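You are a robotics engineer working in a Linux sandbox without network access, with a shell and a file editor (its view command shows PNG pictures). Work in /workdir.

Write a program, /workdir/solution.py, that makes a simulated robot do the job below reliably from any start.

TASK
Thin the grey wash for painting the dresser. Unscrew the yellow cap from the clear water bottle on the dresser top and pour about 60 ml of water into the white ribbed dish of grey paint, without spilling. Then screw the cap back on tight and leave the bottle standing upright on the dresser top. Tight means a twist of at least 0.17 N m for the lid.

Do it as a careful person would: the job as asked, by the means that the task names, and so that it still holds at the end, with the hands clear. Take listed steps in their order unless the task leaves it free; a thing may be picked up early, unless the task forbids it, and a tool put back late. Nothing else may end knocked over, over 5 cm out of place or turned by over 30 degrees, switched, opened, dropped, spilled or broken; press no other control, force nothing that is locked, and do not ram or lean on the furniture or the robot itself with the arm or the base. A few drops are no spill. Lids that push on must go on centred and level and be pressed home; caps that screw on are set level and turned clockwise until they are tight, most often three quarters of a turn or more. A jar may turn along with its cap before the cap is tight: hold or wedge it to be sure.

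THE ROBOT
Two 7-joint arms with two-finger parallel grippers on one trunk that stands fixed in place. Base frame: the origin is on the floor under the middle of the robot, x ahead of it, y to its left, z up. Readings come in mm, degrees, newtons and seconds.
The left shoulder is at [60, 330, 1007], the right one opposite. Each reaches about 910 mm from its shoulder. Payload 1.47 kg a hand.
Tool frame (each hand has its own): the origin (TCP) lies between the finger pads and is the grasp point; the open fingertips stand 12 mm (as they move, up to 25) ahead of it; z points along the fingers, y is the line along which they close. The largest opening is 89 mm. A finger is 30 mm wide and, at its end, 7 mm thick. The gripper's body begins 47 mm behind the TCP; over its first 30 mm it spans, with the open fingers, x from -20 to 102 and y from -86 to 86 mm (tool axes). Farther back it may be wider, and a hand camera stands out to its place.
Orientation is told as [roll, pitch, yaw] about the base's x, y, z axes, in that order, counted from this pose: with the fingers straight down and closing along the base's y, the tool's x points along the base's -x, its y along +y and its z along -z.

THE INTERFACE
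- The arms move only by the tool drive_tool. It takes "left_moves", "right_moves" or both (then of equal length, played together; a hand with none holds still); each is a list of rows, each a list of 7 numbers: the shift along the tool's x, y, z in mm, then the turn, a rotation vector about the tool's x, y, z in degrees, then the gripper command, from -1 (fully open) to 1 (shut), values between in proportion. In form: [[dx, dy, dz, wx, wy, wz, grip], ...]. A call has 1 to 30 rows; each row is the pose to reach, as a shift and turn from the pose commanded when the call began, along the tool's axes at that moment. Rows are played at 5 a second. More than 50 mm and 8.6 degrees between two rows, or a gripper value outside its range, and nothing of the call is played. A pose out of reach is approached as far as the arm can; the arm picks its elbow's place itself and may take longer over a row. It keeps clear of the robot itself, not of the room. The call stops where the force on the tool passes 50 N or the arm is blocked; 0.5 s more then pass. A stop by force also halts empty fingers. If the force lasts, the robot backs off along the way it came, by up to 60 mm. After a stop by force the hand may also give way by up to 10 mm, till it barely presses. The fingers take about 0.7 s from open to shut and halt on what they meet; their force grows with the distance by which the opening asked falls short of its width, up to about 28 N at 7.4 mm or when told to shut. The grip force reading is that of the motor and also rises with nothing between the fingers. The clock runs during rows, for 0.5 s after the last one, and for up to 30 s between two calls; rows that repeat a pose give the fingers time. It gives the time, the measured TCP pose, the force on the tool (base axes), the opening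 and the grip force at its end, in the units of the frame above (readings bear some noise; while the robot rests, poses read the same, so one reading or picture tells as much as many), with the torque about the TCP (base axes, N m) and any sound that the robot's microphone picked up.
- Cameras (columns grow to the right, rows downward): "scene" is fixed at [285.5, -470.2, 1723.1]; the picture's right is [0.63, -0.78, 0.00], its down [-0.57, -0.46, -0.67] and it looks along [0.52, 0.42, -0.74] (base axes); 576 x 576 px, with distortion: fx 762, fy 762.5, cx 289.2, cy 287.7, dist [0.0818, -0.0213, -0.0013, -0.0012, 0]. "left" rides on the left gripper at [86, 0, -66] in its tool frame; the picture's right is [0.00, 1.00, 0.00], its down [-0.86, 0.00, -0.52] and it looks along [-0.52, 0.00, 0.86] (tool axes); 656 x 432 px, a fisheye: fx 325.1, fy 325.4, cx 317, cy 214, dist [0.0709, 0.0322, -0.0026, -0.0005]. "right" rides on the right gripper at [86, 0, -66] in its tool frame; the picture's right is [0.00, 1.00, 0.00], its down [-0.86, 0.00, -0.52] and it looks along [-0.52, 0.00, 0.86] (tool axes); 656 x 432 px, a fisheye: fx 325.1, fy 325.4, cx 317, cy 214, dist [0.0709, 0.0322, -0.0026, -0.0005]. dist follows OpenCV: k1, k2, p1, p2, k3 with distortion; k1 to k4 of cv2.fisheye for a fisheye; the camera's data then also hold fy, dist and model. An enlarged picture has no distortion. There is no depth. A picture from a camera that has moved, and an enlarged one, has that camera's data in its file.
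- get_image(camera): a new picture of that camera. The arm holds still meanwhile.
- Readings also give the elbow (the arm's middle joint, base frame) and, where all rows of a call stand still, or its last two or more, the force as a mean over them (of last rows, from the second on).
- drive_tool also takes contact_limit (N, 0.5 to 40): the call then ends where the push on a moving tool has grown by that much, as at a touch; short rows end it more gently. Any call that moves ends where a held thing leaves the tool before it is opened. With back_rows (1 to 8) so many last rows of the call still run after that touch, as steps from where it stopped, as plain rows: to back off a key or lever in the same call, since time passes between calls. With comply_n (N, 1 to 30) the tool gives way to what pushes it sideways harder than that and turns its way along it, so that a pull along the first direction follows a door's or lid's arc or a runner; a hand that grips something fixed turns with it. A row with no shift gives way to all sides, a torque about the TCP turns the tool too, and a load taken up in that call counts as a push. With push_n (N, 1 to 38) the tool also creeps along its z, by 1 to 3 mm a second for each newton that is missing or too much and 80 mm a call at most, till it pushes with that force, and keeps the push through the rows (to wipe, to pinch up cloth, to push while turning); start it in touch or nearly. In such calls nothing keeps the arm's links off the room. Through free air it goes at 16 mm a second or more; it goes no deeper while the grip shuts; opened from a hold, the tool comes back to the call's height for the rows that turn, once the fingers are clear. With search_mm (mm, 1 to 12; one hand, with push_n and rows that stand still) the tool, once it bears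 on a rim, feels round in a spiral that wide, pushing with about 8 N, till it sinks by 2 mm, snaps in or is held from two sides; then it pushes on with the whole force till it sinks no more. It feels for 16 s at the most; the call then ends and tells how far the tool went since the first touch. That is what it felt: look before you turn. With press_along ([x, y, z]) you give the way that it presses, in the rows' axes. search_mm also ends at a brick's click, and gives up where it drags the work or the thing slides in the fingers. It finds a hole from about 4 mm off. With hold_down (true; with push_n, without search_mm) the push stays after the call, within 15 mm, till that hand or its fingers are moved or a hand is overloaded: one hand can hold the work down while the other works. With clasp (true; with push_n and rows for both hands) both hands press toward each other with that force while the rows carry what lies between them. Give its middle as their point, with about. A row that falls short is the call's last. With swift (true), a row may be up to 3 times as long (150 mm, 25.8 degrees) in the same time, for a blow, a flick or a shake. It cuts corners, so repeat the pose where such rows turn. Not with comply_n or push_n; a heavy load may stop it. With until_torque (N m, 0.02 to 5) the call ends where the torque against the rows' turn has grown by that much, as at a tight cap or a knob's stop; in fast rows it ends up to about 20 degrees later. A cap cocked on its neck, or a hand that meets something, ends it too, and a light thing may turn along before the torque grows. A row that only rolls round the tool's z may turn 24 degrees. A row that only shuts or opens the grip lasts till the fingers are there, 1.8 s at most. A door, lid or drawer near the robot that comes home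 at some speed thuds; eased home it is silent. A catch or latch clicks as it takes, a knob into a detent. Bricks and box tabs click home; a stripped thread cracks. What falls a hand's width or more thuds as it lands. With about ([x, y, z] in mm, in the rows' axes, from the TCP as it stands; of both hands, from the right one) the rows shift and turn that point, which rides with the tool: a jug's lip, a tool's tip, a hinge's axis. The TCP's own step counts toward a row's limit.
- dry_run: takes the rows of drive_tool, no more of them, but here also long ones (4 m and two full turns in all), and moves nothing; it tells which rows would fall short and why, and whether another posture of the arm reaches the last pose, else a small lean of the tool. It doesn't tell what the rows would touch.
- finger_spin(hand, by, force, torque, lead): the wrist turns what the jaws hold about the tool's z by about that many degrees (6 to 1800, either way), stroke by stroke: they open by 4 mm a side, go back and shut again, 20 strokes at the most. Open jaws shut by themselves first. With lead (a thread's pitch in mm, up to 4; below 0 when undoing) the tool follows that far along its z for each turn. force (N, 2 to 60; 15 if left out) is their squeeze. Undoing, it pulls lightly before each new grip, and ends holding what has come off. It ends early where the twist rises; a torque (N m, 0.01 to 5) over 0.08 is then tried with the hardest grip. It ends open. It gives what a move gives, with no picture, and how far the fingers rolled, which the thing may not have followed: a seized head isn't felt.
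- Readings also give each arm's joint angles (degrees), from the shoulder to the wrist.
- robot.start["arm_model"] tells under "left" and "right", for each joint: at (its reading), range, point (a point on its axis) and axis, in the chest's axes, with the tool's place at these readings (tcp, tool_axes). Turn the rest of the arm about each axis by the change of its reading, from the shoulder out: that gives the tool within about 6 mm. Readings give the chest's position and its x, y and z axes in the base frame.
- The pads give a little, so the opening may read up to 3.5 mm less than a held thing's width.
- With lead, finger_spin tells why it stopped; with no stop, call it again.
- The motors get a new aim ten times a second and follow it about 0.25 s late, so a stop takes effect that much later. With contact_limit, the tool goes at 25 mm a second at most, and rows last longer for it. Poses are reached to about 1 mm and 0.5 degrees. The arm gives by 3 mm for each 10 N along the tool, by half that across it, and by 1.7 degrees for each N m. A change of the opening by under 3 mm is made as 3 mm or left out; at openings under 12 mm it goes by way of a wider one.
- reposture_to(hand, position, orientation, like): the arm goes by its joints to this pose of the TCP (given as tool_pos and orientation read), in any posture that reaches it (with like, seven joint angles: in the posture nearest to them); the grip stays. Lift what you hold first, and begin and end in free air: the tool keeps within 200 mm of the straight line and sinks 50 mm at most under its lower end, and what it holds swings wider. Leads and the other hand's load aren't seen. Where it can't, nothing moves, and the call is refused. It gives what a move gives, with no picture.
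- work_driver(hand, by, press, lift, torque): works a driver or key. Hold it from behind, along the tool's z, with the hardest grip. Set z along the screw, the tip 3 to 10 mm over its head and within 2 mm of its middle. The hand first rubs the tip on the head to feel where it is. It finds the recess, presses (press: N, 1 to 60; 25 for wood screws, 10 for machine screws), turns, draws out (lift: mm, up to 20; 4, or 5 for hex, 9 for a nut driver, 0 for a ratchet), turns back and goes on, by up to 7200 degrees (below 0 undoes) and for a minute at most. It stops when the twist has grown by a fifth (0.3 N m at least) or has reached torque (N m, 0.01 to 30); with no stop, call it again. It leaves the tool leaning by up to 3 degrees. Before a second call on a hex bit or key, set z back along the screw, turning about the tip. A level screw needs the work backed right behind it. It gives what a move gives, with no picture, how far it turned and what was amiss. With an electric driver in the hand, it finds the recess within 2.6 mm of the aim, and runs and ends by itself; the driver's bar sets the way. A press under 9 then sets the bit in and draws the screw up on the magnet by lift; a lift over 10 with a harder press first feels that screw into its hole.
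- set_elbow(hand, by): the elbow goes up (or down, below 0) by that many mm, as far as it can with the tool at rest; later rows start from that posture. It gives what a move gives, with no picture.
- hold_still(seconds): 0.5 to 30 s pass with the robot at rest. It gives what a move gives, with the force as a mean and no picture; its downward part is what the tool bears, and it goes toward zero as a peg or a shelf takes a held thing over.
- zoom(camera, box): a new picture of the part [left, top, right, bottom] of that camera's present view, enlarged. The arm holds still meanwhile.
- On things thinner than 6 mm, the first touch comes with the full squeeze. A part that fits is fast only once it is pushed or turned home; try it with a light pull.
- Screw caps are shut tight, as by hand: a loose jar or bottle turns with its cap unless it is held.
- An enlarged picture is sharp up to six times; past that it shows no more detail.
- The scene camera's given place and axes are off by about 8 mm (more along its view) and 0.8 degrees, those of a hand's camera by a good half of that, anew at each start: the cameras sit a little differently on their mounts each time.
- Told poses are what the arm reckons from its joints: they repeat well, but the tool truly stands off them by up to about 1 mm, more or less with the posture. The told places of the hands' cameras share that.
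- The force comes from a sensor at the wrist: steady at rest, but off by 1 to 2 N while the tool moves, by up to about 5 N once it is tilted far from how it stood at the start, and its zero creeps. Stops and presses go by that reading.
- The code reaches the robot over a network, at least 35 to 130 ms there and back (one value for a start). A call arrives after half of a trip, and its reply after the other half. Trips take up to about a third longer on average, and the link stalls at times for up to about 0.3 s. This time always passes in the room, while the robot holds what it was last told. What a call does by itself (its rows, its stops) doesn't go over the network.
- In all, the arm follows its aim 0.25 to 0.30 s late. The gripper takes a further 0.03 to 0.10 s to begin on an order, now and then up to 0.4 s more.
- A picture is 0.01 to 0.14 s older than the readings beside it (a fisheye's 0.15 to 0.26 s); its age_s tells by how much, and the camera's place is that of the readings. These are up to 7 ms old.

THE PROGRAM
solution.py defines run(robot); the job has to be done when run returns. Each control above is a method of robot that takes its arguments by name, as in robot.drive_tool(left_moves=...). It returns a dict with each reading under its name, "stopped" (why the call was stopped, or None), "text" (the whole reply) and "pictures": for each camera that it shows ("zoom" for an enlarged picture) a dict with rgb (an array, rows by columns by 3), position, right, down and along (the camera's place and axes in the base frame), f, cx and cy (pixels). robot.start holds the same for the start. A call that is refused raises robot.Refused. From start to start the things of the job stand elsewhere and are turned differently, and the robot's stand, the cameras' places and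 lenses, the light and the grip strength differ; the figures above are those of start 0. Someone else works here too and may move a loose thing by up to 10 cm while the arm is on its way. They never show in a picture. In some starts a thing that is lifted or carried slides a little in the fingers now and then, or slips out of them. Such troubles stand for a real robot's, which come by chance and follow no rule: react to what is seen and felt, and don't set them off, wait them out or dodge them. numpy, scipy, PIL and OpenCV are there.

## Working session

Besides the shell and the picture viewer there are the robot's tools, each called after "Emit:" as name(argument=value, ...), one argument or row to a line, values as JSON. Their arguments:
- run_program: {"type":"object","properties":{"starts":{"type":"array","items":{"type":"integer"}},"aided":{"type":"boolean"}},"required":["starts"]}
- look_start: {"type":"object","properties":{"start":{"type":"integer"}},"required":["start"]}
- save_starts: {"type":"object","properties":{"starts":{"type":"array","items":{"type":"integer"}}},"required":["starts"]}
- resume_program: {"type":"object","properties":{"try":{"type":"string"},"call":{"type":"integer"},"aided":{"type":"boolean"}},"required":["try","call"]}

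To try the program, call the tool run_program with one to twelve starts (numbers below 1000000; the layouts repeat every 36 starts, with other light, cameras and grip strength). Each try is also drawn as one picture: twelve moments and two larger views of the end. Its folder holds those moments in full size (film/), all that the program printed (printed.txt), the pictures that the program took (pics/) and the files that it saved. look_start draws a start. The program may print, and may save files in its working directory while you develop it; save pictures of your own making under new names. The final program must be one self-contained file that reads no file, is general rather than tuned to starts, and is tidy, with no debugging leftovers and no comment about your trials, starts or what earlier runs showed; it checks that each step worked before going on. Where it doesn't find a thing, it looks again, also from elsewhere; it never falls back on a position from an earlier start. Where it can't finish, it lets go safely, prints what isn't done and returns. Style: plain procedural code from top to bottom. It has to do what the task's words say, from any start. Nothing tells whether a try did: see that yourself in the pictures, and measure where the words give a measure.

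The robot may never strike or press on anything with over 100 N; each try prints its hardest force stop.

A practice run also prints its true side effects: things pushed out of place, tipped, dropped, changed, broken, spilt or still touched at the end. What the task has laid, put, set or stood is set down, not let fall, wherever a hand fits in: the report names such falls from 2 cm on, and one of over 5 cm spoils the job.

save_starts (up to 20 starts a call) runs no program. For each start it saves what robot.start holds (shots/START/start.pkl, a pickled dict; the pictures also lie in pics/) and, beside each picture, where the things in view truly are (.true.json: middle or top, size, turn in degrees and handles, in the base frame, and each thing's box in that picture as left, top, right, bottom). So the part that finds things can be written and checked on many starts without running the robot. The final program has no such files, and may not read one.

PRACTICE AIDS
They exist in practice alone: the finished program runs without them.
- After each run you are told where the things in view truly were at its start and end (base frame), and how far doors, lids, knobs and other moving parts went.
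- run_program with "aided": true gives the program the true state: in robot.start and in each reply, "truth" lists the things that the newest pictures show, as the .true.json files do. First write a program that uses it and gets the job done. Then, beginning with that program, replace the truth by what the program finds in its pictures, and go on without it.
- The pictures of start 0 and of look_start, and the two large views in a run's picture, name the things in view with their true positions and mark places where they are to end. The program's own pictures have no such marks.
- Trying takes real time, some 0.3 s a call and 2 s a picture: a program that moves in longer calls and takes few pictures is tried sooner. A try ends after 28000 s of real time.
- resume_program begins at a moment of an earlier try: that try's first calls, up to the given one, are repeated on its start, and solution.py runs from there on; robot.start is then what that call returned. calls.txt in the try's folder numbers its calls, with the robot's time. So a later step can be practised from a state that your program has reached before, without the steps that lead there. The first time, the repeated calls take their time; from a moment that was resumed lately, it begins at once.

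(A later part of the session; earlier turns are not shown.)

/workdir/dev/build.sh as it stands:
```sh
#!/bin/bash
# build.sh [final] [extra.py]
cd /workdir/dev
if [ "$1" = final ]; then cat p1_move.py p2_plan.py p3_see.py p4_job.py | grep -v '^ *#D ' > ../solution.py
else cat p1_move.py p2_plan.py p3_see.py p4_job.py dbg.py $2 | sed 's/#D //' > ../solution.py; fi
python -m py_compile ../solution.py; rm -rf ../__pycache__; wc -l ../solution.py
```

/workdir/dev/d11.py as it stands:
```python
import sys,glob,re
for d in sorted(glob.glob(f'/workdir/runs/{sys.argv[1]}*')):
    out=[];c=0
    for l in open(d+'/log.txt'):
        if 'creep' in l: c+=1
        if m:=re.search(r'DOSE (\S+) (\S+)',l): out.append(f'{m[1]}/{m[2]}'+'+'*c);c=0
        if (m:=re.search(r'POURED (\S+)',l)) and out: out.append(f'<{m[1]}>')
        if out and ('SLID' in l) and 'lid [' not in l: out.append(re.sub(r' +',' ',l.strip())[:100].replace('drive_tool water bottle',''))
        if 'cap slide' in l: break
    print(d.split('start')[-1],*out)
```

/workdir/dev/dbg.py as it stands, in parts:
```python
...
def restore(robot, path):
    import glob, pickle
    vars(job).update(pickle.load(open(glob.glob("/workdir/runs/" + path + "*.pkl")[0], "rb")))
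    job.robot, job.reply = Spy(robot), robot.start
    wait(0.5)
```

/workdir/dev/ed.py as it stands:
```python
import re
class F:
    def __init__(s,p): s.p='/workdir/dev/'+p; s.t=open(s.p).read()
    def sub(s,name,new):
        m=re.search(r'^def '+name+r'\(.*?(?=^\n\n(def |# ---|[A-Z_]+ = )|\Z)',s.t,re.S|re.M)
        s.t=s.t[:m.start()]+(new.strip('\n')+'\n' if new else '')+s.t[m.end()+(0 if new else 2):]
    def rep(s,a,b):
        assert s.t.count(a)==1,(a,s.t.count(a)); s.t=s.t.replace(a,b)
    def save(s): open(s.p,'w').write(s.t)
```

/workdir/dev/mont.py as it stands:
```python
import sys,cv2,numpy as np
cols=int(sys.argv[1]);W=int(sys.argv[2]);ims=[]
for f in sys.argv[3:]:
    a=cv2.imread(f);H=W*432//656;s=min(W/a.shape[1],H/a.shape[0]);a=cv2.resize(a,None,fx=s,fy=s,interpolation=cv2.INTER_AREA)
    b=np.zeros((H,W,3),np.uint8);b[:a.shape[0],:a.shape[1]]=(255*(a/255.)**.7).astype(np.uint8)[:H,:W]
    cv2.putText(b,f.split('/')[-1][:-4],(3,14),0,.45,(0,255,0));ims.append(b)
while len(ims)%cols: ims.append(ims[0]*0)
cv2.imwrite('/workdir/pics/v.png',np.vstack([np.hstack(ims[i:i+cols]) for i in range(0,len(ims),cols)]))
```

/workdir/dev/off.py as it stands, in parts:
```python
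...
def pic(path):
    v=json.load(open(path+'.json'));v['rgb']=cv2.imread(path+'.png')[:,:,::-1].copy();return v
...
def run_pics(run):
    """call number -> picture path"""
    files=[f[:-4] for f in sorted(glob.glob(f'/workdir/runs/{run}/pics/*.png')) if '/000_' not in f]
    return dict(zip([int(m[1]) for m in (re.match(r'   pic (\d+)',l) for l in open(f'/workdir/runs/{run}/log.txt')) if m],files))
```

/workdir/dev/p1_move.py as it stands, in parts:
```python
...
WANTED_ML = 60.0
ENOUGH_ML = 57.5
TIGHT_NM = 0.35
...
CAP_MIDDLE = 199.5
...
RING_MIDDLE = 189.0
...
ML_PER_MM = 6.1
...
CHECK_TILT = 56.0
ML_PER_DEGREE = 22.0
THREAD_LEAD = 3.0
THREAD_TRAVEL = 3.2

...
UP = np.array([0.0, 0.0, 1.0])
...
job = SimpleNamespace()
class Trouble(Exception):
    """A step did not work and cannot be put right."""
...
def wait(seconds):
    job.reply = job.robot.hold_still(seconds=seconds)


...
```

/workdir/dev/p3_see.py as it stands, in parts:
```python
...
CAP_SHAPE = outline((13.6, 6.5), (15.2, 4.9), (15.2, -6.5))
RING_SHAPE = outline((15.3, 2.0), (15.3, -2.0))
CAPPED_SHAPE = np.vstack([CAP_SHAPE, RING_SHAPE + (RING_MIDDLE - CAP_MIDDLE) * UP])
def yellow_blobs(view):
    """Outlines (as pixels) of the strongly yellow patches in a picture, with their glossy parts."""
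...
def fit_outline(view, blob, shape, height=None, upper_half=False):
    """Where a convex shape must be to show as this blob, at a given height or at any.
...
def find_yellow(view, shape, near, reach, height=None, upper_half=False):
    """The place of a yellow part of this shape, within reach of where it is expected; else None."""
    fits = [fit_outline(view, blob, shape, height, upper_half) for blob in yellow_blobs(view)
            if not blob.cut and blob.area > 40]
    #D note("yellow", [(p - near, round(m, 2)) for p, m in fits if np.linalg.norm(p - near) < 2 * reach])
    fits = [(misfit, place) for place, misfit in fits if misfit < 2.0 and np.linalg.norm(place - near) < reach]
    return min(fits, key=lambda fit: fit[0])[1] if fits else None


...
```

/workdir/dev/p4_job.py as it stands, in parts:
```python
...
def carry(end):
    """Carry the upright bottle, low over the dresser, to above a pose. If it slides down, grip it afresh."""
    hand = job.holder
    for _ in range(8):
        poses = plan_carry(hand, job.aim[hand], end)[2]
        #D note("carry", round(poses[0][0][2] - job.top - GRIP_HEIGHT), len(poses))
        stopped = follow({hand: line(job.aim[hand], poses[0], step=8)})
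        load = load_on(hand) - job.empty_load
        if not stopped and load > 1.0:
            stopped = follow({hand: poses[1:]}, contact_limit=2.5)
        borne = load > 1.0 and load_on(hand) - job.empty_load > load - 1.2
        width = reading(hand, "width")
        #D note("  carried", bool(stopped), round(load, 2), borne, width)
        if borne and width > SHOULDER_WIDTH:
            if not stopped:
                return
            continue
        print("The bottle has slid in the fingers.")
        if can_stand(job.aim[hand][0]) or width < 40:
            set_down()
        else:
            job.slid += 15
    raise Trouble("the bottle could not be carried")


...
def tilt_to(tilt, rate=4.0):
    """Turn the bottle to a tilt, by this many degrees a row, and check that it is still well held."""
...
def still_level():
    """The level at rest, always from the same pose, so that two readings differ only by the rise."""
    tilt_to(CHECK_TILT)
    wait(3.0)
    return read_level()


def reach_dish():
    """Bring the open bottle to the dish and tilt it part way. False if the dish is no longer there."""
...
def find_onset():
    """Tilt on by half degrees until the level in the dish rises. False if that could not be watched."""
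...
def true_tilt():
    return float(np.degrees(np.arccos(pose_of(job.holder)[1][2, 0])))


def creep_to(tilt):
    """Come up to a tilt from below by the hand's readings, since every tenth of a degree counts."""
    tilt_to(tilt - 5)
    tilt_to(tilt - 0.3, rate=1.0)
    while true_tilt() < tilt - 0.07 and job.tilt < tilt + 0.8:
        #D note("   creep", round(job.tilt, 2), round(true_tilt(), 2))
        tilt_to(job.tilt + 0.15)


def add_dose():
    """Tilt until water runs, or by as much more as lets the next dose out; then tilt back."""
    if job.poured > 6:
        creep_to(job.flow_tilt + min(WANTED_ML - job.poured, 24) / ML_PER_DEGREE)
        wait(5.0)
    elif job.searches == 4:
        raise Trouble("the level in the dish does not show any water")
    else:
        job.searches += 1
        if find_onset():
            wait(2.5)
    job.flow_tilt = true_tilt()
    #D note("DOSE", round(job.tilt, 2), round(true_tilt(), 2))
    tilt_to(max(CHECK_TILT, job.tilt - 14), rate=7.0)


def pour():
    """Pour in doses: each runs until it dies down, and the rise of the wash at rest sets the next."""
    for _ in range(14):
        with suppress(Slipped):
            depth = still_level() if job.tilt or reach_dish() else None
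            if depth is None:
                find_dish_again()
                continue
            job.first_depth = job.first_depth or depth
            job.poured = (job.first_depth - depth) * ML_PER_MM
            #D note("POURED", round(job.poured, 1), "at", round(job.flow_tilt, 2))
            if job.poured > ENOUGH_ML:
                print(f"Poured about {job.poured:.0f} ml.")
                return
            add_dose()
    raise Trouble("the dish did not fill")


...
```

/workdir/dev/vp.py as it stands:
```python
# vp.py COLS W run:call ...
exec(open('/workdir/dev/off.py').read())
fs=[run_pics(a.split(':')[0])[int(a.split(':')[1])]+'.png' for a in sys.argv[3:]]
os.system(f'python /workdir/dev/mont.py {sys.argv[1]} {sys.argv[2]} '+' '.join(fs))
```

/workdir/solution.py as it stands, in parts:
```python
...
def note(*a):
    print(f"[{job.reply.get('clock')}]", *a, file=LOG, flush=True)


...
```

```bash
cd /workdir/dev; cat > x5.py <<'EOF'

def run(robot):
    restore(robot, "026_start79/pour")
    reach_dish()
    job.first_depth = still_level()
    job.flow_tilt = 83
    add_dose()
    def rd():
        job.poured = (job.first_depth - still_level()) * ML_PER_MM
        return job.poured
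    p = rd()
    print("first", job.flow_tilt, p)
    t0 = job.flow_tilt - p / ML_PER_DEGREE
    for over, hold in ((1, 5), (1, 0), (1, 0), (1.5, 0), (0.6, 0), (1, 0.5), (1, 0), (1, 1.0), (1, 0), (1, 0), (1.5, 0)):
        eq = t0 + p / ML_PER_DEGREE
        tilt_to(eq + over - 5)
        tilt_to(eq + over, rate=2.0)
        if hold:
            wait(hold)
        tt = true_tilt()
        tilt_to(job.tilt - 14, rate=7.0)
        q = rd()
        print(f"over {over} true {tt - eq:.2f} hold {hold} -> {q - p:.1f} total {q:.1f}")
        if hold == 5:
            t0 = tt - q / ML_PER_DEGREE
        p = q
        if p > 90:
            break
    tilt_to(0)
EOF
./build.sh dbg x5.py
```

```text
1637 ../solution.py
```

Emit:
resume_program(
  try="026_start79",
  call=79,
)

```text
start 79: the program ran to its end; ended at 277 s after 111 calls; force stops 0; side effects: water is still touched; water/cap is still touched; picture: runs/027_start79/film.png
truly, at the start (base frame, mm): water bottle middle [504.0, 386.0, 964.0], turned 177.0 degrees; paint dish middle [722.0, 16.0, 888.0], turned 69.0 degrees; lid middle [504.0, 386.0, 1063.0], turned 177.0 degrees; dinner candle middle [740.0, 534.0, 1089.0], turned -90.0 degrees; paint brush middle [560.0, -125.0, 871.0], turned -90.0 degrees; dinner candle middle [693.0, 666.0, 1089.0], turned -90.0 degrees
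truly, at the end (base frame, mm): water bottle middle [627.0, 110.0, 975.0], turned 155.0 degrees; paint dish middle [722.0, 16.0, 888.0], turned 69.0 degrees; lid middle [630.0, 175.0, 1113.0], turned 21.0 degrees; paint brush middle [560.0, -125.0, 871.0], turned -90.0 degrees; long drawer middle [592.0, 50.0, 692.0], slid to 0.0 (shut 0.0, open 300.0); folded t-shirt middle [648.0, 10.0, 664.0], turned -90.0 degrees; dinner candle middle [740.0, 534.0, 1089.0], turned -90.0 degrees; folded t-shirt middle [648.0, 325.0, 664.0], turned -90.0 degrees
truly, parts that move: long drawer slides from 0 (shut) to 300 (open) mm: 0 at the start, 0 to 0 on the way, 0 at the end; left small drawer slides from 0 (shut) to 300 (open) mm: 0 at the start, 0 to 0 on the way, 0 at the end; keepsake box lid turns from 0 (shut) to 100 (open) degrees: -0 at the start, -0 to -0 on the way, -0 at the end
first 84.2 9.919351494155146
over 1 true 1.00 hold 5 -> 23.5 total 33.5
over 1 true 1.20 hold 0 -> 3.3 total 36.7
over 1 true 0.95 hold 0 -> 2.0 total 38.7
over 1.5 true 1.46 hold 0 -> 5.3 total 44.0
over 0.6 true 0.72 hold 0 -> 1.8 total 45.8
over 1 true 0.94 hold 0.5 -> 5.5 total 51.3
over 1 true 0.99 hold 0 -> 6.7 total 58.0
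over 1 true 1.18 hold 1.0 -> 11.4 total 69.4
over 1 true 1.17 hold 0 -> 5.9 total 75.3
over 1 true 1.00 hold 0 -> 3.7 total 79.0
over 1.5 true 1.53 hold 0 -> 4.5 total 83.5
```

```bash
cd /workdir/dev; grep -n "cap slide" -A28 ../runs/026_start84/log.txt | cut -c1-220 | head -60; grep -l "searched" ../runs/0{18,20,21,23,25,26}*/log.txt
```

```text
228:[312.8] cap slide -1.8346154998244444 touch [-0.4 -1.1  3.2] [-0.1 -0.6  1. ]
229-[312.8]   STOP 241 drive_tool stopped in row 2 (right hand): it sank and bears again, or is held from two sides; the commanded pose is now t
230-[316.1]    searched [ 0.3 -0.5 -3.4] 30.8 the right tool went since the first touch: [0.8, -0.1, -6.3] | stopped in row 2 (right hand): it sank and bears again, o
231-   pic 247 right water b [534.0, -5.0, 964.0] t0 lid [534.0, -5.0, 1066.0] t0 paint d [534.0, 150.0, 888.0] t0
232-[327.2] yellow [(array([-4.7, -3.9,  0. ]), 2.48)]
233-   pic 251 right water b [534.0, -5.0, 964.0] t0 lid [534.0, -5.0, 1066.0] t0 paint d [534.0, 150.0, 888.0] t0
234-[335.2] yellow [(array([ 2.7, -0.3,  0. ]), 2.47)]
235-   pic 255 right water b [535.0, -5.0, 964.0] t0 lid [535.0, -5.0, 1066.0] t0 paint d [534.0, 150.0, 888.0] t0
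236-[343.2] yellow [(array([-3.8, -3.4,  0. ]), 2.24)]
237-   pic 259 right water b [534.0, -5.0, 964.0] t0 lid [535.0, -5.0, 1066.0] t0 paint d [534.0, 150.0, 888.0] t0
238-[351.2] yellow [(array([ 1.8, -0.7,  0. ]), 2.24)]
239-[351.2] NOT DONE screwing the cap on the neck of the bottle is not to be seen
240-[351.2] left p[533.8  -3.5 972.6] o[-172.2   89.9  -52.2] F[-0.1, -0.3, -0.1] T[-0.08, -0.01, 0.02] w58.9 q[  14   10    8  137  137   64 -159]
241-[351.2] right p[ 534.5   -2.8 1130.6] o[0.1 0.  4.6] F[-0.2, -0.2, 0.4] T[0.05, -0.04, -0.01] w50.0 q[  17   28   29   56  -13  100 -144]
242-   pic 260 left water b [534.0, -5.0, 964.0] t0 lid [535.0, -5.0, 1066.0] t0 paint d [534.0, 150.0, 888.0] t0
243-   pic 261 right water b [534.0, -5.0, 964.0] t0 lid [535.0, -5.0, 1066.0] t0 paint d [534.0, 150.0, 888.0] t0
244-   pic 262 scene water b [534.0, -5.0, 964.0] t0 lid [535.0, -5.0, 1066.0] t0 paint d [534.0, 150.0, 888.0] t0
245-   pic 269 left water b [534.0, -5.0, 964.0] t0 lid [534.0, -5.0, 1066.0] t0 paint d [534.0, 150.0, 888.0] t0
246-[361.5] yellow [(array([ 37.5, -75.4,  -0. ]), 2.96), (array([  7.3, -13.1,   3. ]), 0.84), (array([ 25.2, -45.7, -26.4]), 3.76)]
../runs/018_start19/log.txt
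../runs/018_start20/log.txt
../runs/020_start31/log.txt
../runs/023_start79/log.txt
../runs/026_start78/log.txt
../runs/026_start79/log.txt
../runs/026_start84/log.txt
```

```bash
cd /workdir/dev; for r in 018_start19 018_start20 020_start31 023_start79 026_start78 026_start79; do echo == $r; grep "cap slide" -A12 ../runs/$r/log.txt | cut -c1-150 | grep -v STOP | head -11; done; python vp.py 2 656 026_start84:247 026_start84:251
```

```text
== 018_start19
[190.2] cap slide 0.3 touch [-0.7 -0.3 -0.1] [ 0.2 -0.9 -3.3]
[190.2]   TRUE SLIDE 157 finger_spin lid [-0.5 -0.2  3.8  0. ] -> [ 0.8 -0.3  7.5  0. ] w 46.7 z 208
[230.8] spun 720 3.7000000000000455 p[ 577.2   40.5 1070.5] o[  0.1   0.4 127.5] F[0.1, -0.3, 0.1] T[0.04, 0.02, 0.0] w46.7 q[ 20  25  14  67  -6  88 
[263.9] spun -900 12.100000000000136 p[ 576.7   40.5 1078.9] o[ -0.3   0.  -52.4] F[-0.2, -0.3, 0.0] T[0.05, -0.02, 0.01] w31.3 q[ 36  26 -10  64   5 
   pic 163 left water b [578.0, 40.0, 965.0] t0 lid [578.0, 42.0, 1109.0] t1 paint d [699.0, -54.0, 888.0] t0
[267.2] yellow [(array([ -1.7,   2.3, -50.7]), 0.22), (array([-0.2,  1.8, -3.2]), 0.24)]
   pic 167 left water b [578.0, 40.0, 965.0] t0 lid [580.0, 43.0, 1109.0] t1 paint d [699.0, -54.0, 888.0] t0
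[274.7] yellow [(array([-3.1, -2.7,  0. ]), 0.24), (array([-14.1,  13.5,   0. ]), 1.37), (array([-22.6,  35.2,   0. ]), 2.78)]
   pic 171 left water b [578.0, 40.0, 965.0] t0 lid [580.0, 43.0, 1109.0] t1 paint d [699.0, -54.0, 888.0] t0
[282.1] yellow [(array([-1.7, -0.3,  0. ]), 0.19), (array([  7.5, -23.3,   0. ]), 2.0), (array([ 13.4, -18. ,   0. ]), 1.79), (array([ 22.4, -33.9,   
[282.1] neck [577.   40.5] half [-0.7 -1.2  0. ] from tcp [-2.4 -1.5]
== 018_start20
[189.5] cap slide 0.3 touch [-0.5 -0.   6.2] [0.5 0.  0.6]
[192.0]    searched [-0.5  0.8 -0.1] 30.8 the left tool went since the first touch: [-0.4, 0.9, -6.2] | stopped in row 2 (left hand): it sank and bear
[192.0]   TRUE SLIDE 157 finger_spin lid [-0.7  0.1  3.8  0. ] -> [ 2.3 -0.3  4.1  0. ] w 46.0 z 204
[209.5] spun 720 0.2999999999999545 p[ 486.5   -7.7 1067.1] o[ 0.   0.1 70.2] F[0.6, 0.2, -0.1] T[-0.02, 0.1, 0.0] w46.0 q[ 20  14  22  84  -5  83 -68
   pic 165 right water b [485.0, -10.0, 964.0] t0 lid [485.0, -10.0, 1063.0] t0 paint d [585.0, -72.0, 888.0] t0
[219.5] yellow [(array([ 0.5,  0.3, -8.7]), 0.08)]
== 020_start31
[215.5] cap slide 0.1709239534298348 touch [-0.2 -0.5  6.6] [0.2 0.1 0.4]
[222.0]    searched [0.8 2.9 0.2] 31.2 the left tool went since the first touch: [0.6, 3.7, -6.2] | stopped in row 2 (left hand): it sank and bears ag
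   pic 190 left water b [486.0, 203.0, 965.0] t1 lid [487.0, 204.0, 1066.0] t1 paint d [563.0, 108.0, 888.0] t0
[232.5] yellow [(array([0.1, 3. , 0. ]), 0.46)]
   pic 194 left water b [486.0, 203.0, 965.0] t1 lid [487.0, 204.0, 1066.0] t1 paint d [563.0, 108.0, 888.0] t0
[240.2] yellow [(array([2.8, 0.4, 0. ]), 0.31)]
[240.2] neck [486.2 203.1] half [-1.3  1.3  0. ] from tcp [1.4 1.7]
[267.0] spun 720 0.20000000000004547 p[ 486.1  203.6 1066.7] o[ 0.2  0.1 87.7] F[0.2, -0.4, -0.1] T[0.05, 0.04, 0.0] w47.2 q[ 14  -7   3 108   0  79 -
[274.4] cap top 230.7
== 023_start79
[324.6] cap slide -3.2398412413315185 touch [-0.2 -0.5  2.9] [-0.5 -0.3  0.5]
[331.9]    searched [-0.4  1.6 -3.5] 30.4 the left tool went since the first touch: [-0.1, 2.3, -6.3] | stopped in row 2 (left hand): it sank and bear
   pic 260 left water b [582.0, 53.0, 965.0] t0 lid [582.0, 53.0, 1066.0] t0 paint d [722.0, 16.0, 888.0] t0
[342.4] yellow [(array([1.5, 3. , 0. ]), 0.41)]
   pic 264 left water b [582.0, 53.0, 965.0] t0 lid [582.0, 53.0, 1066.0] t0 paint d [722.0, 16.0, 888.0] t0
[350.0] yellow [(array([ 1.2, -1.1,  0. ]), 0.35)]
[350.0] neck [581.8  51.9] half [0.1 2.1 0. ] from tcp [1.4 0.9]
[376.0] spun 720 0.0 p[ 582.3   52.1 1066.5] o[ 0.  -0.4 77.5] F[-0.2, -0.5, -0.3] T[0.09, -0.01, 0.02] w46.0 q[ 14  26  20  68  -9  88 -70] fingers r
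[383.2] cap top 231.1
== 026_start78
[284.5] cap slide -0.8347785628121045 touch [ 0.6 -0.   6. ] [ 0.3 -0.5  0.2]
[291.5]    searched [-1.2  1.8 -0.3] 31.2 the right tool went since the first touch: [-1.7, 1.8, -6.4] | stopped in row 2 (right hand): it sank and be
   pic 233 right water b [538.0, -5.0, 965.0] t0 lid [537.0, -5.0, 1066.0] t0 paint d [538.0, 151.0, 888.0] t0
[302.0] yellow [(array([1.1, 3.7, 0. ]), 0.63)]
   pic 237 right water b [537.0, -5.0, 965.0] t0 lid [537.0, -5.0, 1066.0] t0 paint d [538.0, 151.0, 888.0] t0
[309.5] yellow [(array([ 4.4, -4.5,  0. ]), 0.64)]
[309.5] neck [537.6  -4.2] half [-1.6  4.1  0. ] from tcp [ 2.7 -0.4]
[335.3] spun 720 0.599999999999909 p[ 536.8   -4.3 1067.1] o[  0.   -0.2 141.3] F[0.2, -0.6, -0.2] T[0.1, 0.02, 0.0] w46.7 q[35 21 -1 73  0 86 73] fin
[342.5] cap top 231.3
== 026_start79
[282.7] cap slide -3.4656612490455387 touch [ 0.2 -0.2  3. ] [-0.2 -0.1  0. ]
[289.8]    searched [-0.4  2.6 -3.3] 30.8 the left tool went since the first touch: [-0.7, 2.9, -6.3] | stopped in row 2 (left hand): it sank and bear
   pic 241 left water b [612.0, 125.0, 965.0] t0 lid [612.0, 126.0, 1066.0] t0 paint d [722.0, 16.0, 888.0] t0
[300.3] yellow [(array([1.2, 3.4, 0. ]), 0.38)]
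   pic 245 left water b [612.0, 125.0, 965.0] t0 lid [612.0, 126.0, 1066.0] t0 paint d [722.0, 16.0, 888.0] t0
[307.9] yellow [(array([ 1.3, -1. ,  0. ]), 0.31)]
[307.9] neck [611.9 124.4] half [-0.   2.2  0. ] from tcp [1.3 1.2]
[334.1] spun 720 0.5 p[ 612.1  125.2 1067. ] o[ 0.1  0.3 84.9] F[-0.5, -0.6, -0.1] T[0.1, -0.07, 0.02] w46.0 q[  8  25  18  69  -7  88 -71] fingers ro
[341.4] cap top 230.8
```

View /workdir/pics/v.png

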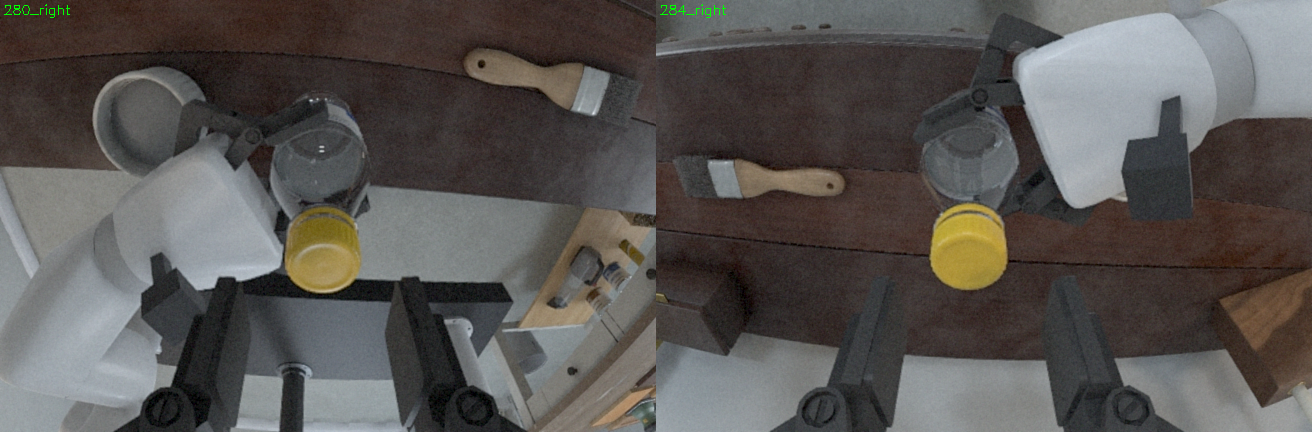

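```bash
cd /workdir/dev; cat > o6.py <<'EOF'
exec(open('off.py').read())
LOOSE=np.vstack([CAP_SHAPE+THREAD_TRAVEL*UP, RING_SHAPE + (RING_MIDDLE - CAP_MIDDLE) * UP])
for run,calls,true in (('026_start84',(247,251,255,259),(534.5,-5)),('026_start78',(233,237),(537,-5)),('026_start79',(241,245),(612,126)),('020_start31',(190,194),(487,204))):
    P=run_pics(run)
    for c in calls:
        v=pic(P[c]); b=max(yellow_blobs(v),key=lambda b:b.area)
        out=[]
        for sh,h in ((CAPPED_SHAPE,863+CAP_MIDDLE),(LOOSE,863+CAP_MIDDLE),(LOOSE,None),(CAPPED_SHAPE,None)):
            p,m=fit_outline(v,b,sh,h); out.append(f'{p-[*true,863+CAP_MIDDLE]} {m:.2f}')
        print(run,c,*out,sep='  ')
EOF
python o6.py; grep -h -B4 "\] neck" ../runs/026*/log.txt | grep yellow | sed 's/.*yellow//' | cut -c1-70 | grep -o "0\. *\]), [0-9.]*" | awk '{print $NF}' | sort -n | tail -40 | tr '\n' ' '; grep -B4 "\] neck" ../runs/026_start84/log.txt | cut -c1-200
```

```text
026_start84  247  [-4.7 -1.7  0. ] 2.48  [-4.8 -1.8  0. ] 1.72  [ 1.8  0.3 11.4] 0.16  [ 5.2  0.4 17.7] 0.25
026_start84  251  [2.7 1.9 0. ] 2.47  [2.8 2.1 0. ] 1.72  [-3.8  0.5 11.4] 0.13  [-6.5  0.3 17. ] 0.18
026_start84  255  [-3.8 -1.2  0. ] 2.24  [-3.9 -1.4  0. ] 1.52  [ 1.6  0.4 11. ] 0.18  [ 4.5  0.6 16.9] 0.23
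026_start84  259  [1.8 1.4 0. ] 2.24  [2.  1.9 0. ] 1.56  [-3.9  0.2 11.3] 0.12  [-6.6 -0.  17.2] 0.17
026_start78  233  [-1.   4.9  0. ] 0.63  [-0.8  4.9  0. ] 0.22  [-1.7  5.1 -1.3] 0.18  [1.6 5.  5.2] 0.28
026_start78  237  [ 2.2 -3.3  0. ] 0.64  [ 1.9 -3.6  0. ] 0.21  [ 2.8 -3.5 -1.2] 0.15  [-0.3 -3.6  4.8] 0.23
026_start79  241  [-0.1  0.6  0. ] 0.38  [-0.1  0.3  0. ] 0.45  [-1.1  1.9 -3.4] 0.13  [ 0.8 -0.7  3. ] 0.22
026_start79  245  [-0.1 -3.8  0. ] 0.31  [-0.  -3.3  0. ] 0.55  [ 1.2 -5.4 -4.2] 0.15  [-0.7 -3.1  1.9] 0.26
020_start31  190  [-2.1  0.4  0. ] 0.46  [-1.1 -0.1  0. ] 0.43  [-3.1  1.6 -3.1] 0.13  [-0.8 -1.1  3.6] 0.26
020_start31  194  [ 0.5 -2.2  0. ] 0.31  [ 0.4 -1.9  0. ] 0.50  [ 1.8 -3.6 -3.9] 0.14  [-0.3 -1.5  2.1] 0.22
0.64 0.65 0.66 0.75 0.75 0.77 0.78 0.84 0.93 1. 1. 1. 1. 1. 1. 1. 1.01 1.05 1.1 1.12 1.16 1.16 1.18 1.24 1.27 1.34 1.38 1.42 1.47 1.58 1.8 1.98 2.03 2.54 4. 4. 4. 4.13 4.45 4.5    pic 58 right water b [534.0, -3.0, 964.0] t0 lid [534.0, -3.0, 1063.0] t0 paint d [534.0, 150.0, 888.0] t0
[77.6] yellow [(array([-1.1, -4.4,  0. ]), 1.58)]
   pic 62 right water b [534.0, -3.0, 964.0] t0 lid [534.0, -3.0, 1063.0] t0 paint d [534.0, 150.0, 888.0] t0
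[85.5] yellow [(array([-0.1,  2.3,  0. ]), 1.47)]
[85.5] neck [532.8  -2.5] half [-0.5 -3.4  0. ] from tcp [-0.6 -1.1]
--
[296.5] yellow [(array([-4.3, -2.4,  0. ]), 0.75), (array([-24.6,  -2. ,   0. ]), 1.17)]
[296.5]   TRUE SLIDE 231 drive_tool lid [ 1.  -1.   3.4  0. ] -> [0.2 1.  0.2 0. ] w 30.8 z 254
   pic 234 right water b [535.0, -4.0, 964.0] t0 lid [535.0, -3.0, 1117.0] t0 paint d [534.0, 150.0, 888.0] t0
[304.5] yellow [(array([ 2.9, -0.1,  0. ]), 0.84), (array([21.8,  0.6,  0. ]), 1.12)]
[304.5] neck [533.8  -4. ] half [-3.6 -1.2  0. ] from tcp [-0.7 -1.2]
```

```bash
cd /workdir/dev
python - <<'EOF'
from ed import F
f=F('p4_job.py')
f.sub('creep_to','')
f.sub('add_dose','''
def add_dose():
    """Let out some water and tilt back. Large doses run until they die down; the last ones are brief dips."""
    bulk = min(WANTED_ML - 8 - job.poured, 24)
    if job.poured < 6:
        if job.searches == 4:
            raise Trouble("the level in the dish does not show any water")
        job.searches += 1
        if find_onset():
            wait(2.5)
        job.flow_tilt = true_tilt()
    elif bulk > 8:
        tilt_to(job.flow_tilt - 4)
        tilt_to(job.flow_tilt + bulk / ML_PER_DEGREE, rate=2.0)
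        wait(5.0)
        job.flow_tilt = true_tilt()
    else:
        tilt_to(job.flow_tilt - 4)
        tilt_to(job.flow_tilt + 1.0, rate=2.0)
        job.flow_tilt += DIP_ML / ML_PER_DEGREE
    #D note("DOSE", round(job.tilt, 2), round(true_tilt(), 2))
    tilt_to(max(CHECK_TILT, job.tilt - 14), rate=7.0)
''')
f.rep('''    """Pour in doses: each runs until it dies down, and the rise of the wash at rest sets the next."""
    for _ in range(14):''','''    """Pour in doses. After each, the rise of the wash at rest tells how much is still missing."""
    for _ in range(24):''')
f.rep('''    for _ in range(8):
        poses = plan_carry''','''    for _ in range(14):
        poses = plan_carry''')
f.save()
f=F('p1_move.py')
f.rep('ML_PER_DEGREE = 22.0\n','ML_PER_DEGREE = 22.0\nDIP_ML = 4.0\n')
f.rep('ENOUGH_ML = 57.5','ENOUGH_ML = 58.0')
f.save()
f=F('p3_see.py')
f.rep('''    fits = [(misfit, place) for place, misfit in fits if misfit < 2.0 and np.linalg.norm(place - near) < reach]
''','''    fits = [(misfit + 2 * np.linalg.norm(place - near) / reach, place) for place, misfit in fits
            if misfit < (2.0 if height is None else 3.5) and np.linalg.norm(place - near) < reach]
''')
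f.save()
EOF
sed -n '/^def true_tilt/,/^def pour/p' p4_job.py; ./build.sh final; cp ../solution.py final_v2.py
python - <<'EOF'
import ast,re
s=open('/workdir/solution.py').read();t=ast.parse(s)
names=[n.name for n in t.body if isinstance(n,(ast.FunctionDef,ast.ClassDef))]+[x.id for n in t.body if isinstance(n,ast.Assign) for x in ast.walk(n.targets[0]) if isinstance(x,ast.Name)]
for n in t.body:
    if isinstance(n,(ast.Import,ast.ImportFrom)): names+=[a.asname or a.name for a in n.names]
print([n for n in names if len(re.findall(r'\b'+n+r'\b',s))<2])
for fn in t.body:
    if isinstance(fn,ast.FunctionDef):
        st={x.id for x in ast.walk(fn) if isinstance(x,ast.Name) and isinstance(x.ctx,ast.Store)}|{a.arg for a in fn.args.args}
        ld={x.id for x in ast.walk(fn) if isinstance(x,ast.Name) and isinstance(x.ctx,ast.Load)}
        if st-ld-{'_'}: print(fn.name,st-ld-{'_'})
print(max(len(l) for l in s.split('\n')))
at=set(re.findall(r'job\.(\w+)',s))
print([a for a in at if len(re.findall(r'job\.'+a+r'\b',s))<2])
EOF
```

```text
def true_tilt():
    return float(np.degrees(np.arccos(pose_of(job.holder)[1][2, 0])))


def add_dose():
    """Let out some water and tilt back. Large doses run until they die down; the last ones are brief dips."""
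    bulk = min(WANTED_ML - 8 - job.poured, 24)
    if job.poured < 6:
        if job.searches == 4:
            raise Trouble("the level in the dish does not show any water")
        job.searches += 1
        if find_onset():
            wait(2.5)
        job.flow_tilt = true_tilt()
    elif bulk > 8:
        tilt_to(job.flow_tilt - 4)
        tilt_to(job.flow_tilt + bulk / ML_PER_DEGREE, rate=2.0)
        wait(5.0)
        job.flow_tilt = true_tilt()
    else:
        tilt_to(job.flow_tilt - 4)
        tilt_to(job.flow_tilt + 1.0, rate=2.0)
        job.flow_tilt += DIP_ML / ML_PER_DEGREE
    #D note("DOSE", round(job.tilt, 2), round(true_tilt(), 2))
    tilt_to(max(CHECK_TILT, job.tilt - 14), rate=7.0)


def pour():
1478 ../solution.py
[]
119
[]
```

```bash
cd /workdir/dev; ./build.sh
```

```text
1608 ../solution.py
```

Emit:
run_program(
  starts=[108,109,110,111,112,113,114,115,116,117,118,119],
)

```text
start 108: the program ran to its end; ended at 318 s after 235 calls; force stops 0; side effects: none; picture: runs/028_start108/film.png
truly, at the start (base frame, mm): water bottle middle [652.0, -143.0, 964.0], turned -75.0 degrees; paint dish middle [829.0, -141.0, 888.0], turned -178.0 degrees; lid middle [652.0, -143.0, 1063.0], turned -75.0 degrees
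truly, at the end (base frame, mm): water bottle middle [649.0, -250.0, 964.0], turned -85.0 degrees; paint dish middle [829.0, -141.0, 888.0], turned -178.0 degrees; lid middle [649.0, -250.0, 1063.0], turned -80.0 degrees
truly, parts that move: long drawer slides from 0 (shut) to 300 (open) mm: 0 at the start, 0 to 0 on the way, 0 at the end; keepsake box lid turns from 0 (shut) to 100 (open) degrees: -0 at the start, -0 to -0 on the way, -0 at the end
Poured about 58 ml.
The cap is on and tight.

start 109: the program ran to its end; ended at 347 s after 251 calls; force stops 0; side effects: none; picture: runs/028_start109/film.png
truly, at the start (base frame, mm): water bottle middle [821.0, -13.0, 964.0], turned 99.0 degrees; paint dish middle [644.0, 18.0, 888.0], turned 49.0 degrees
truly, at the end (base frame, mm): water bottle middle [601.0, -123.0, 964.0], turned 80.0 degrees; paint dish middle [644.0, 18.0, 888.0], turned 49.0 degrees; lid middle [601.0, -123.0, 1063.0], turned 85.0 degrees
truly, parts that move: long drawer slides from 0 (shut) to 300 (open) mm: 0 at the start, 0 to 0 on the way, 0 at the end; keepsake box lid turns from 0 (shut) to 100 (open) degrees: -0 at the start, -0 to -0 on the way, -0 at the end
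Poured about 60 ml.
The cap is on and tight.

start 110: the program ran to its end; ended at 409 s after 282 calls; force stops 0; side effects: none; picture: runs/028_start110/film.png
truly, at the start (base frame, mm): water bottle middle [593.0, 273.0, 964.0], turned 79.0 degrees; paint dish middle [883.0, 175.0, 888.0], turned 154.0 degrees; lid middle [593.0, 273.0, 1063.0], turned 79.0 degrees
truly, at the end (base frame, mm): water bottle middle [583.0, -62.0, 964.0], turned 62.0 degrees; paint dish middle [883.0, 175.0, 888.0], turned 154.0 degrees; lid middle [583.0, -62.0, 1063.0], turned 65.0 degrees
truly, parts that move: long drawer slides from 0 (shut) to 300 (open) mm: 0 at the start, 0 to 0 on the way, 0 at the end; keepsake box lid turns from 0 (shut) to 100 (open) degrees: -0 at the start, -0 to -0 on the way, -0 at the end
Poured about 59 ml.
The cap is on and tight.

start 111: the program ran to its end; ended at 353 s after 258 calls; force stops 0; side effects: none; picture: runs/028_start111/film.png
truly, at the start (base frame, mm): water bottle middle [713.0, -70.0, 964.0], turned 89.0 degrees; paint dish middle [703.0, -217.0, 888.0], turned -6.0 degrees; lid middle [713.0, -70.0, 1063.0], turned 89.0 degrees
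truly, at the end (base frame, mm): water bottle middle [577.0, -205.0, 964.0], turned 66.0 degrees; paint dish middle [703.0, -217.0, 888.0], turned -6.0 degrees; lid middle [577.0, -205.0, 1063.0], turned 71.0 degrees; paint brush middle [509.0, -350.0, 871.0], turned -90.0 degrees
truly, parts that move: long drawer slides from 0 (shut) to 300 (open) mm: 0 at the start, 0 to 0 on the way, 0 at the end; keepsake box lid turns from 0 (shut) to 100 (open) degrees: -0 at the start, -0 to -0 on the way, -0 at the end
Poured about 59 ml.
The cap is on and tight.

start 112: the program ran to its end; ended at 348 s after 261 calls; force stops 0; side effects: none; picture: runs/028_start112/film.png
truly, at the start (base frame, mm): water bottle middle [554.0, 110.0, 964.0], turned -138.0 degrees; paint dish middle [582.0, -20.0, 888.0], turned -28.0 degrees; lid middle [554.0, 110.0, 1063.0], turned -138.0 degrees
truly, at the end (base frame, mm): water bottle middle [552.0, 113.0, 964.0], turned -135.0 degrees; paint dish middle [582.0, -20.0, 888.0], turned -28.0 degrees; lid middle [552.0, 113.0, 1063.0], turned -131.0 degrees; paint brush middle [625.0, -300.0, 871.0], turned -90.0 degrees
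truly, parts that move: long drawer slides from 0 (shut) to 300 (open) mm: 0 at the start, 0 to 0 on the way, 0 at the end
The dish is not where it was; looking again.
Poured about 59 ml.
The cap is on and tight.

start 113: the program ran to its end; ended at 386 s after 305 calls; force stops 0; side effects: none; picture: runs/028_start113/film.png
truly, at the start (base frame, mm): water bottle middle [689.0, -61.0, 964.0], turned -55.0 degrees; paint dish middle [548.0, -13.0, 888.0], turned 14.0 degrees; lid middle [689.0, -61.0, 1063.0], turned -55.0 degrees
truly, at the end (base frame, mm): water bottle middle [537.0, -186.0, 964.0], turned -56.0 degrees; paint dish middle [548.0, -13.0, 888.0], turned 14.0 degrees; lid middle [537.0, -186.0, 1063.0], turned -56.0 degrees; paint brush middle [610.0, -260.0, 871.0], turned -90.0 degrees
truly, parts that move: long drawer slides from 0 (shut) to 300 (open) mm: 0 at the start, 0 to 0 on the way, 0 at the end; keepsake box lid turns from 0 (shut) to 100 (open) degrees: -0 at the start, -0 to -0 on the way, -0 at the end
Poured about 58 ml.
The cap is on and tight.

start 114: the program ran to its end; ended at 355 s after 253 calls; force stops 0; side effects: none; picture: runs/028_start114/film.png
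truly, at the start (base frame, mm): water bottle middle [588.0, 388.0, 964.0], turned -88.0 degrees; paint dish middle [538.0, 151.0, 888.0], turned 38.0 degrees; lid middle [588.0, 388.0, 1063.0], turned -88.0 degrees
truly, at the end (base frame, mm): water bottle middle [527.0, -4.0, 964.0], turned -104.0 degrees; paint dish middle [538.0, 151.0, 888.0], turned 38.0 degrees; lid middle [527.0, -4.0, 1063.0], turned -96.0 degrees; paint brush middle [610.0, -122.0, 871.0], turned -90.0 degrees
truly, parts that move: lamp knob turns from 0 (shut) to 90 (open) degrees: 0 at the start, 0 to 0 on the way, 0 at the end; left small drawer slides from 0 (shut) to 300 (open) mm: 0 at the start, 0 to 0 on the way, 0 at the end; long drawer slides from 0 (shut) to 300 (open) mm: 0 at the start, 0 to 0 on the way, 0 at the end; keepsake box lid turns from 0 (shut) to 100 (open) degrees: -0 at the start, -0 to -0 on the way, -0 at the end
Poured about 60 ml.
The cap is on and tight.

start 115: the program ran to its end; ended at 374 s after 306 calls; force stops 0; side effects: none; picture: runs/028_start115/film.png
truly, at the start (base frame, mm): water bottle middle [504.0, 386.0, 964.0], turned 177.0 degrees; paint dish middle [722.0, 16.0, 888.0], turned 69.0 degrees; lid middle [504.0, 386.0, 1063.0], turned 177.0 degrees; paint brush middle [560.0, -125.0, 871.0], turned -90.0 degrees
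truly, at the end (base frame, mm): water bottle middle [626.0, 145.0, 964.0], turned 175.0 degrees; paint dish middle [722.0, 16.0, 888.0], turned 69.0 degrees; lid middle [626.0, 145.0, 1063.0], turned 173.0 degrees; paint brush middle [560.0, -125.0, 871.0], turned -90.0 degrees
truly, parts that move: long drawer slides from 0 (shut) to 300 (open) mm: 0 at the start, 0 to 0 on the way, 0 at the end; left small drawer slides from 0 (shut) to 300 (open) mm: 0 at the start, 0 to 0 on the way, 0 at the end; keepsake box lid turns from 0 (shut) to 100 (open) degrees: -0 at the start, -0 to -0 on the way, -0 at the end
The bottle has slid in the fingers.
Poured about 61 ml.
The cap is on and tight.

start 116: the program ran to its end; ended at 289 s after 213 calls; force stops 0; side effects: none; picture: runs/028_start116/film.png
truly, at the start (base frame, mm): water bottle middle [583.0, 192.0, 964.0], turned 21.0 degrees; paint dish middle [772.0, -43.0, 888.0], turned -132.0 degrees; lid middle [583.0, 192.0, 1063.0], turned 21.0 degrees
truly, at the end (base frame, mm): water bottle middle [582.0, 197.0, 964.0], turned 26.0 degrees; paint dish middle [772.0, -43.0, 888.0], turned -132.0 degrees; lid middle [582.0, 197.0, 1063.0], turned 28.0 degrees; paint brush middle [610.0, -160.0, 871.0], turned -90.0 degrees
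truly, parts that move: long drawer slides from 0 (shut) to 300 (open) mm: 0 at the start, 0 to 0 on the way, 0 at the end
Poured about 59 ml.
The cap is on and tight.

start 117: the program ran to its end; ended at 338 s after 252 calls; force stops 0; side effects: none; picture: runs/028_start117/film.png
truly, at the start (base frame, mm): water bottle middle [704.0, 145.0, 964.0], turned 136.0 degrees; paint dish middle [741.0, -228.0, 888.0], turned 40.0 degrees; lid middle [704.0, 145.0, 1063.0], turned 136.0 degrees
truly, at the end (base frame, mm): water bottle middle [611.0, -205.0, 964.0], turned 125.0 degrees; paint dish middle [741.0, -228.0, 888.0], turned 40.0 degrees; lid middle [611.0, -205.0, 1063.0], turned 121.0 degrees
truly, parts that move: long drawer slides from 0 (shut) to 300 (open) mm: 0 at the start, 0 to 0 on the way, 0 at the end; keepsake box lid turns from 0 (shut) to 100 (open) degrees: -0 at the start, -0 to -0 on the way, -0 at the end; kettle switch turns from 0 (shut) to 14 (open) degrees: 0 at the start, 0 to 0 on the way, 0 at the end; kettle lid turns from 0 (shut) to 82 (open) degrees: -0 at the start, -0 to -0 on the way, -0 at the end
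Poured about 59 ml.
The cap is on and tight.

start 118: the program ran to its end; ended at 309 s after 227 calls; force stops 0; side effects: none; picture: runs/028_start118/film.png
truly, at the start (base frame, mm): water bottle middle [573.0, 229.0, 964.0], turned 133.0 degrees; paint dish middle [540.0, -40.0, 888.0], turned 123.0 degrees; lid middle [573.0, 229.0, 1063.0], turned 133.0 degrees
truly, at the end (base frame, mm): water bottle middle [571.0, 231.0, 964.0], turned 135.0 degrees; paint dish middle [540.0, -40.0, 888.0], turned 123.0 degrees; lid middle [571.0, 231.0, 1063.0], turned 139.0 degrees
truly, parts that move: long drawer slides from 0 (shut) to 300 (open) mm: 0 at the start, 0 to 0 on the way, 0 at the end
Poured about 62 ml.
The cap is on and tight.

start 119: the program ran to its end; ended at 327 s after 252 calls; force stops 0; side effects: none; picture: runs/028_start119/film.png
truly, at the start (base frame, mm): water bottle middle [730.0, -48.0, 964.0], turned 15.0 degrees; paint dish middle [562.0, 44.0, 888.0], turned 116.0 degrees; lid middle [730.0, -48.0, 1063.0], turned 15.0 degrees; paint brush middle [516.0, -300.0, 871.0], turned -90.0 degrees
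truly, at the end (base frame, mm): water bottle middle [541.0, -122.0, 964.0], turned 5.0 degrees; paint dish middle [562.0, 44.0, 888.0], turned 116.0 degrees; lid middle [541.0, -122.0, 1063.0], turned 10.0 degrees; paint brush middle [516.0, -300.0, 871.0], turned -90.0 degrees
truly, parts that move: long drawer slides from 0 (shut) to 300 (open) mm: 0 at the start, 0 to 0 on the way, 0 at the end; keepsake box lid turns from 0 (shut) to 100 (open) degrees: -0 at the start, -0 to -0 on the way, -0 at the end
Poured about 62 ml.
The cap is on and tight.
```

```bash
cd /workdir/dev; python d11.py 028; python lg.py 028_start112; python d10.py 028
```

```text
108 80.0/80.2 [184.0] SLID [-12.1 0.3 -9.1] <14.9> 81.29/81.2 <33.1> 82.06/82.2 <53.0> 83.2/83.2 <58.1>
109 83.0/82.7 <12.8> 83.79/83.9 <36.0> 84.63/84.5 <53.6> 85.5/85.6 <56.7> 85.68/85.6 <60.0>
110 77.0/76.7 <-2.1> 77.7/77.4 <11.5> 78.49/78.3 <16.6> 79.39/79.2 <34.4> 80.0/79.7 <39.5> 80.27/80.3 <51.0> 81.3/81.0 <54.2> 81.48/81.4 <57.0> 81.66/81.4 <59.2>
111 83.5/83.6 <27.6> 84.69/84.7 <43.9> 85.07/85.2 <54.4> 86.2/86.3 <58.9>
112 79.5/79.6 <18.3> 80.69/80.7 <37.6> 81.35/81.2 <51.9> 82.2/82.2 <55.3> 82.38/82.3 <58.7>
113 78.0/77.7 <5.7> 79.2/79.2 <32.3> 80.09/79.9 <43.0> 80.31/80.1 <45.6> 81.1/80.9 <48.7> 81.28/81.1 <50.7> 81.46/81.4 [251.4] SLID [-6.7 0.7 -5.7] <53.3> 81.65/81.4 <55.3> 81.83/81.8 <58.2>
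114 84.0/84.1 <22.6> 85.19/85.4 <44.1> 86.4/86.4 <48.9> 86.58/86.7 <51.3> 86.76/86.8 <54.8> 86.95/86.8 <59.6>
115 83.0/82.9 <0.1> 83.9/83.9 <25.3> 84.99/84.7 [234.7] SLID [-10.1 0.1 -12.7] <39.8> 85.26/85.1 <46.9> 86.1/85.9 <50.1> 86.28/86.1 <52.6> 86.46/86.4 [277.4] SLID [-12.8 0.4 -16.4] <56.6> 86.65/86.4 <61.3>
116 79.5/79.6 <19.8> 80.69/80.9 <39.2> 81.48/81.6 <55.0> 82.6/82.7 <59.4> [197.0] SLID [-9. -0.5 -6.3]
117 80.5/80.7 <41.3> 81.18/81.2 <48.8> 82.2/82.1 <53.5> 82.38/82.3 <57.1> 82.56/82.4 <59.0>
118 80.0/80.3 <6.1> 81.39/81.5 <29.3> 82.53/82.7 <48.9> 83.7/83.8 <52.9> 83.88/84.2 <57.7> 84.06/84.2 <61.6>
119 83.0/83.0 <26.2> 84.09/83.9 <50.6> 84.9/84.6 <52.0> 85.08/84.9 <54.1> 85.26/85.2 <57.9> 85.45/85.7 <61.6>
== 028_start112
[1.6] plan right 504.0 [553.8 104.4] [582.1 -25.1] (cost=(189.88), grasp=60, pour=60, place=([553.8, 104.4]), heading=60)
[21.5] mount 30 [ -1.7   3.8   0.7 552.1 109.8]
[33.9] dish now scene [585.8 -24.5] was [588.2 -56.4]
[56.4] cap top 231.0
[98.0] dish now scene [590.5 -57.5] was [585.8 -24.5]
    56.0:31.7s 66.0:31.5s .. 78.5:31.2s 79.0:30.9 79.5:29.4 79.5:28.4
[175.2] DOSE 79.5 79.6
    56.0:28.7s
[181.1] POURED 18.3 at 79.6
[189.8] DOSE 80.69 80.7
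    56.0:25.5s
[195.6] POURED 37.6 at 80.7
[204.4] DOSE 81.35 81.2
    56.0:23.2s
[210.3] POURED 51.9 at 81.2
[213.5] DOSE 82.2 82.2
    56.0:22.6s
[219.5] POURED 55.3 at 81.38
[222.8] DOSE 82.38 82.3
    56.0:22.0s
[229.0] POURED 58.7 at 81.56
[276.5] cap slide 0.40 touch [-0.1  0.2  6.2] [-0.2 -0.3  0. ]
[276.5]   STOP 225 drive_tool stopped in row 2 (left hand): it sank and bears again, or is held from two sides; the commanded pose is now th
[279.9]    searched [-0.2 -1.2 -0.3] 31.3 the left tool went since the first touch: [-0.2, -1.1, -6.4] | stopped in row 2 (left hand): it sank and bears again, or
[324.3] spun 720 0.90 w47.1 261.0 | strokes: 3 | tight
[331.6] cap top 231.0
```

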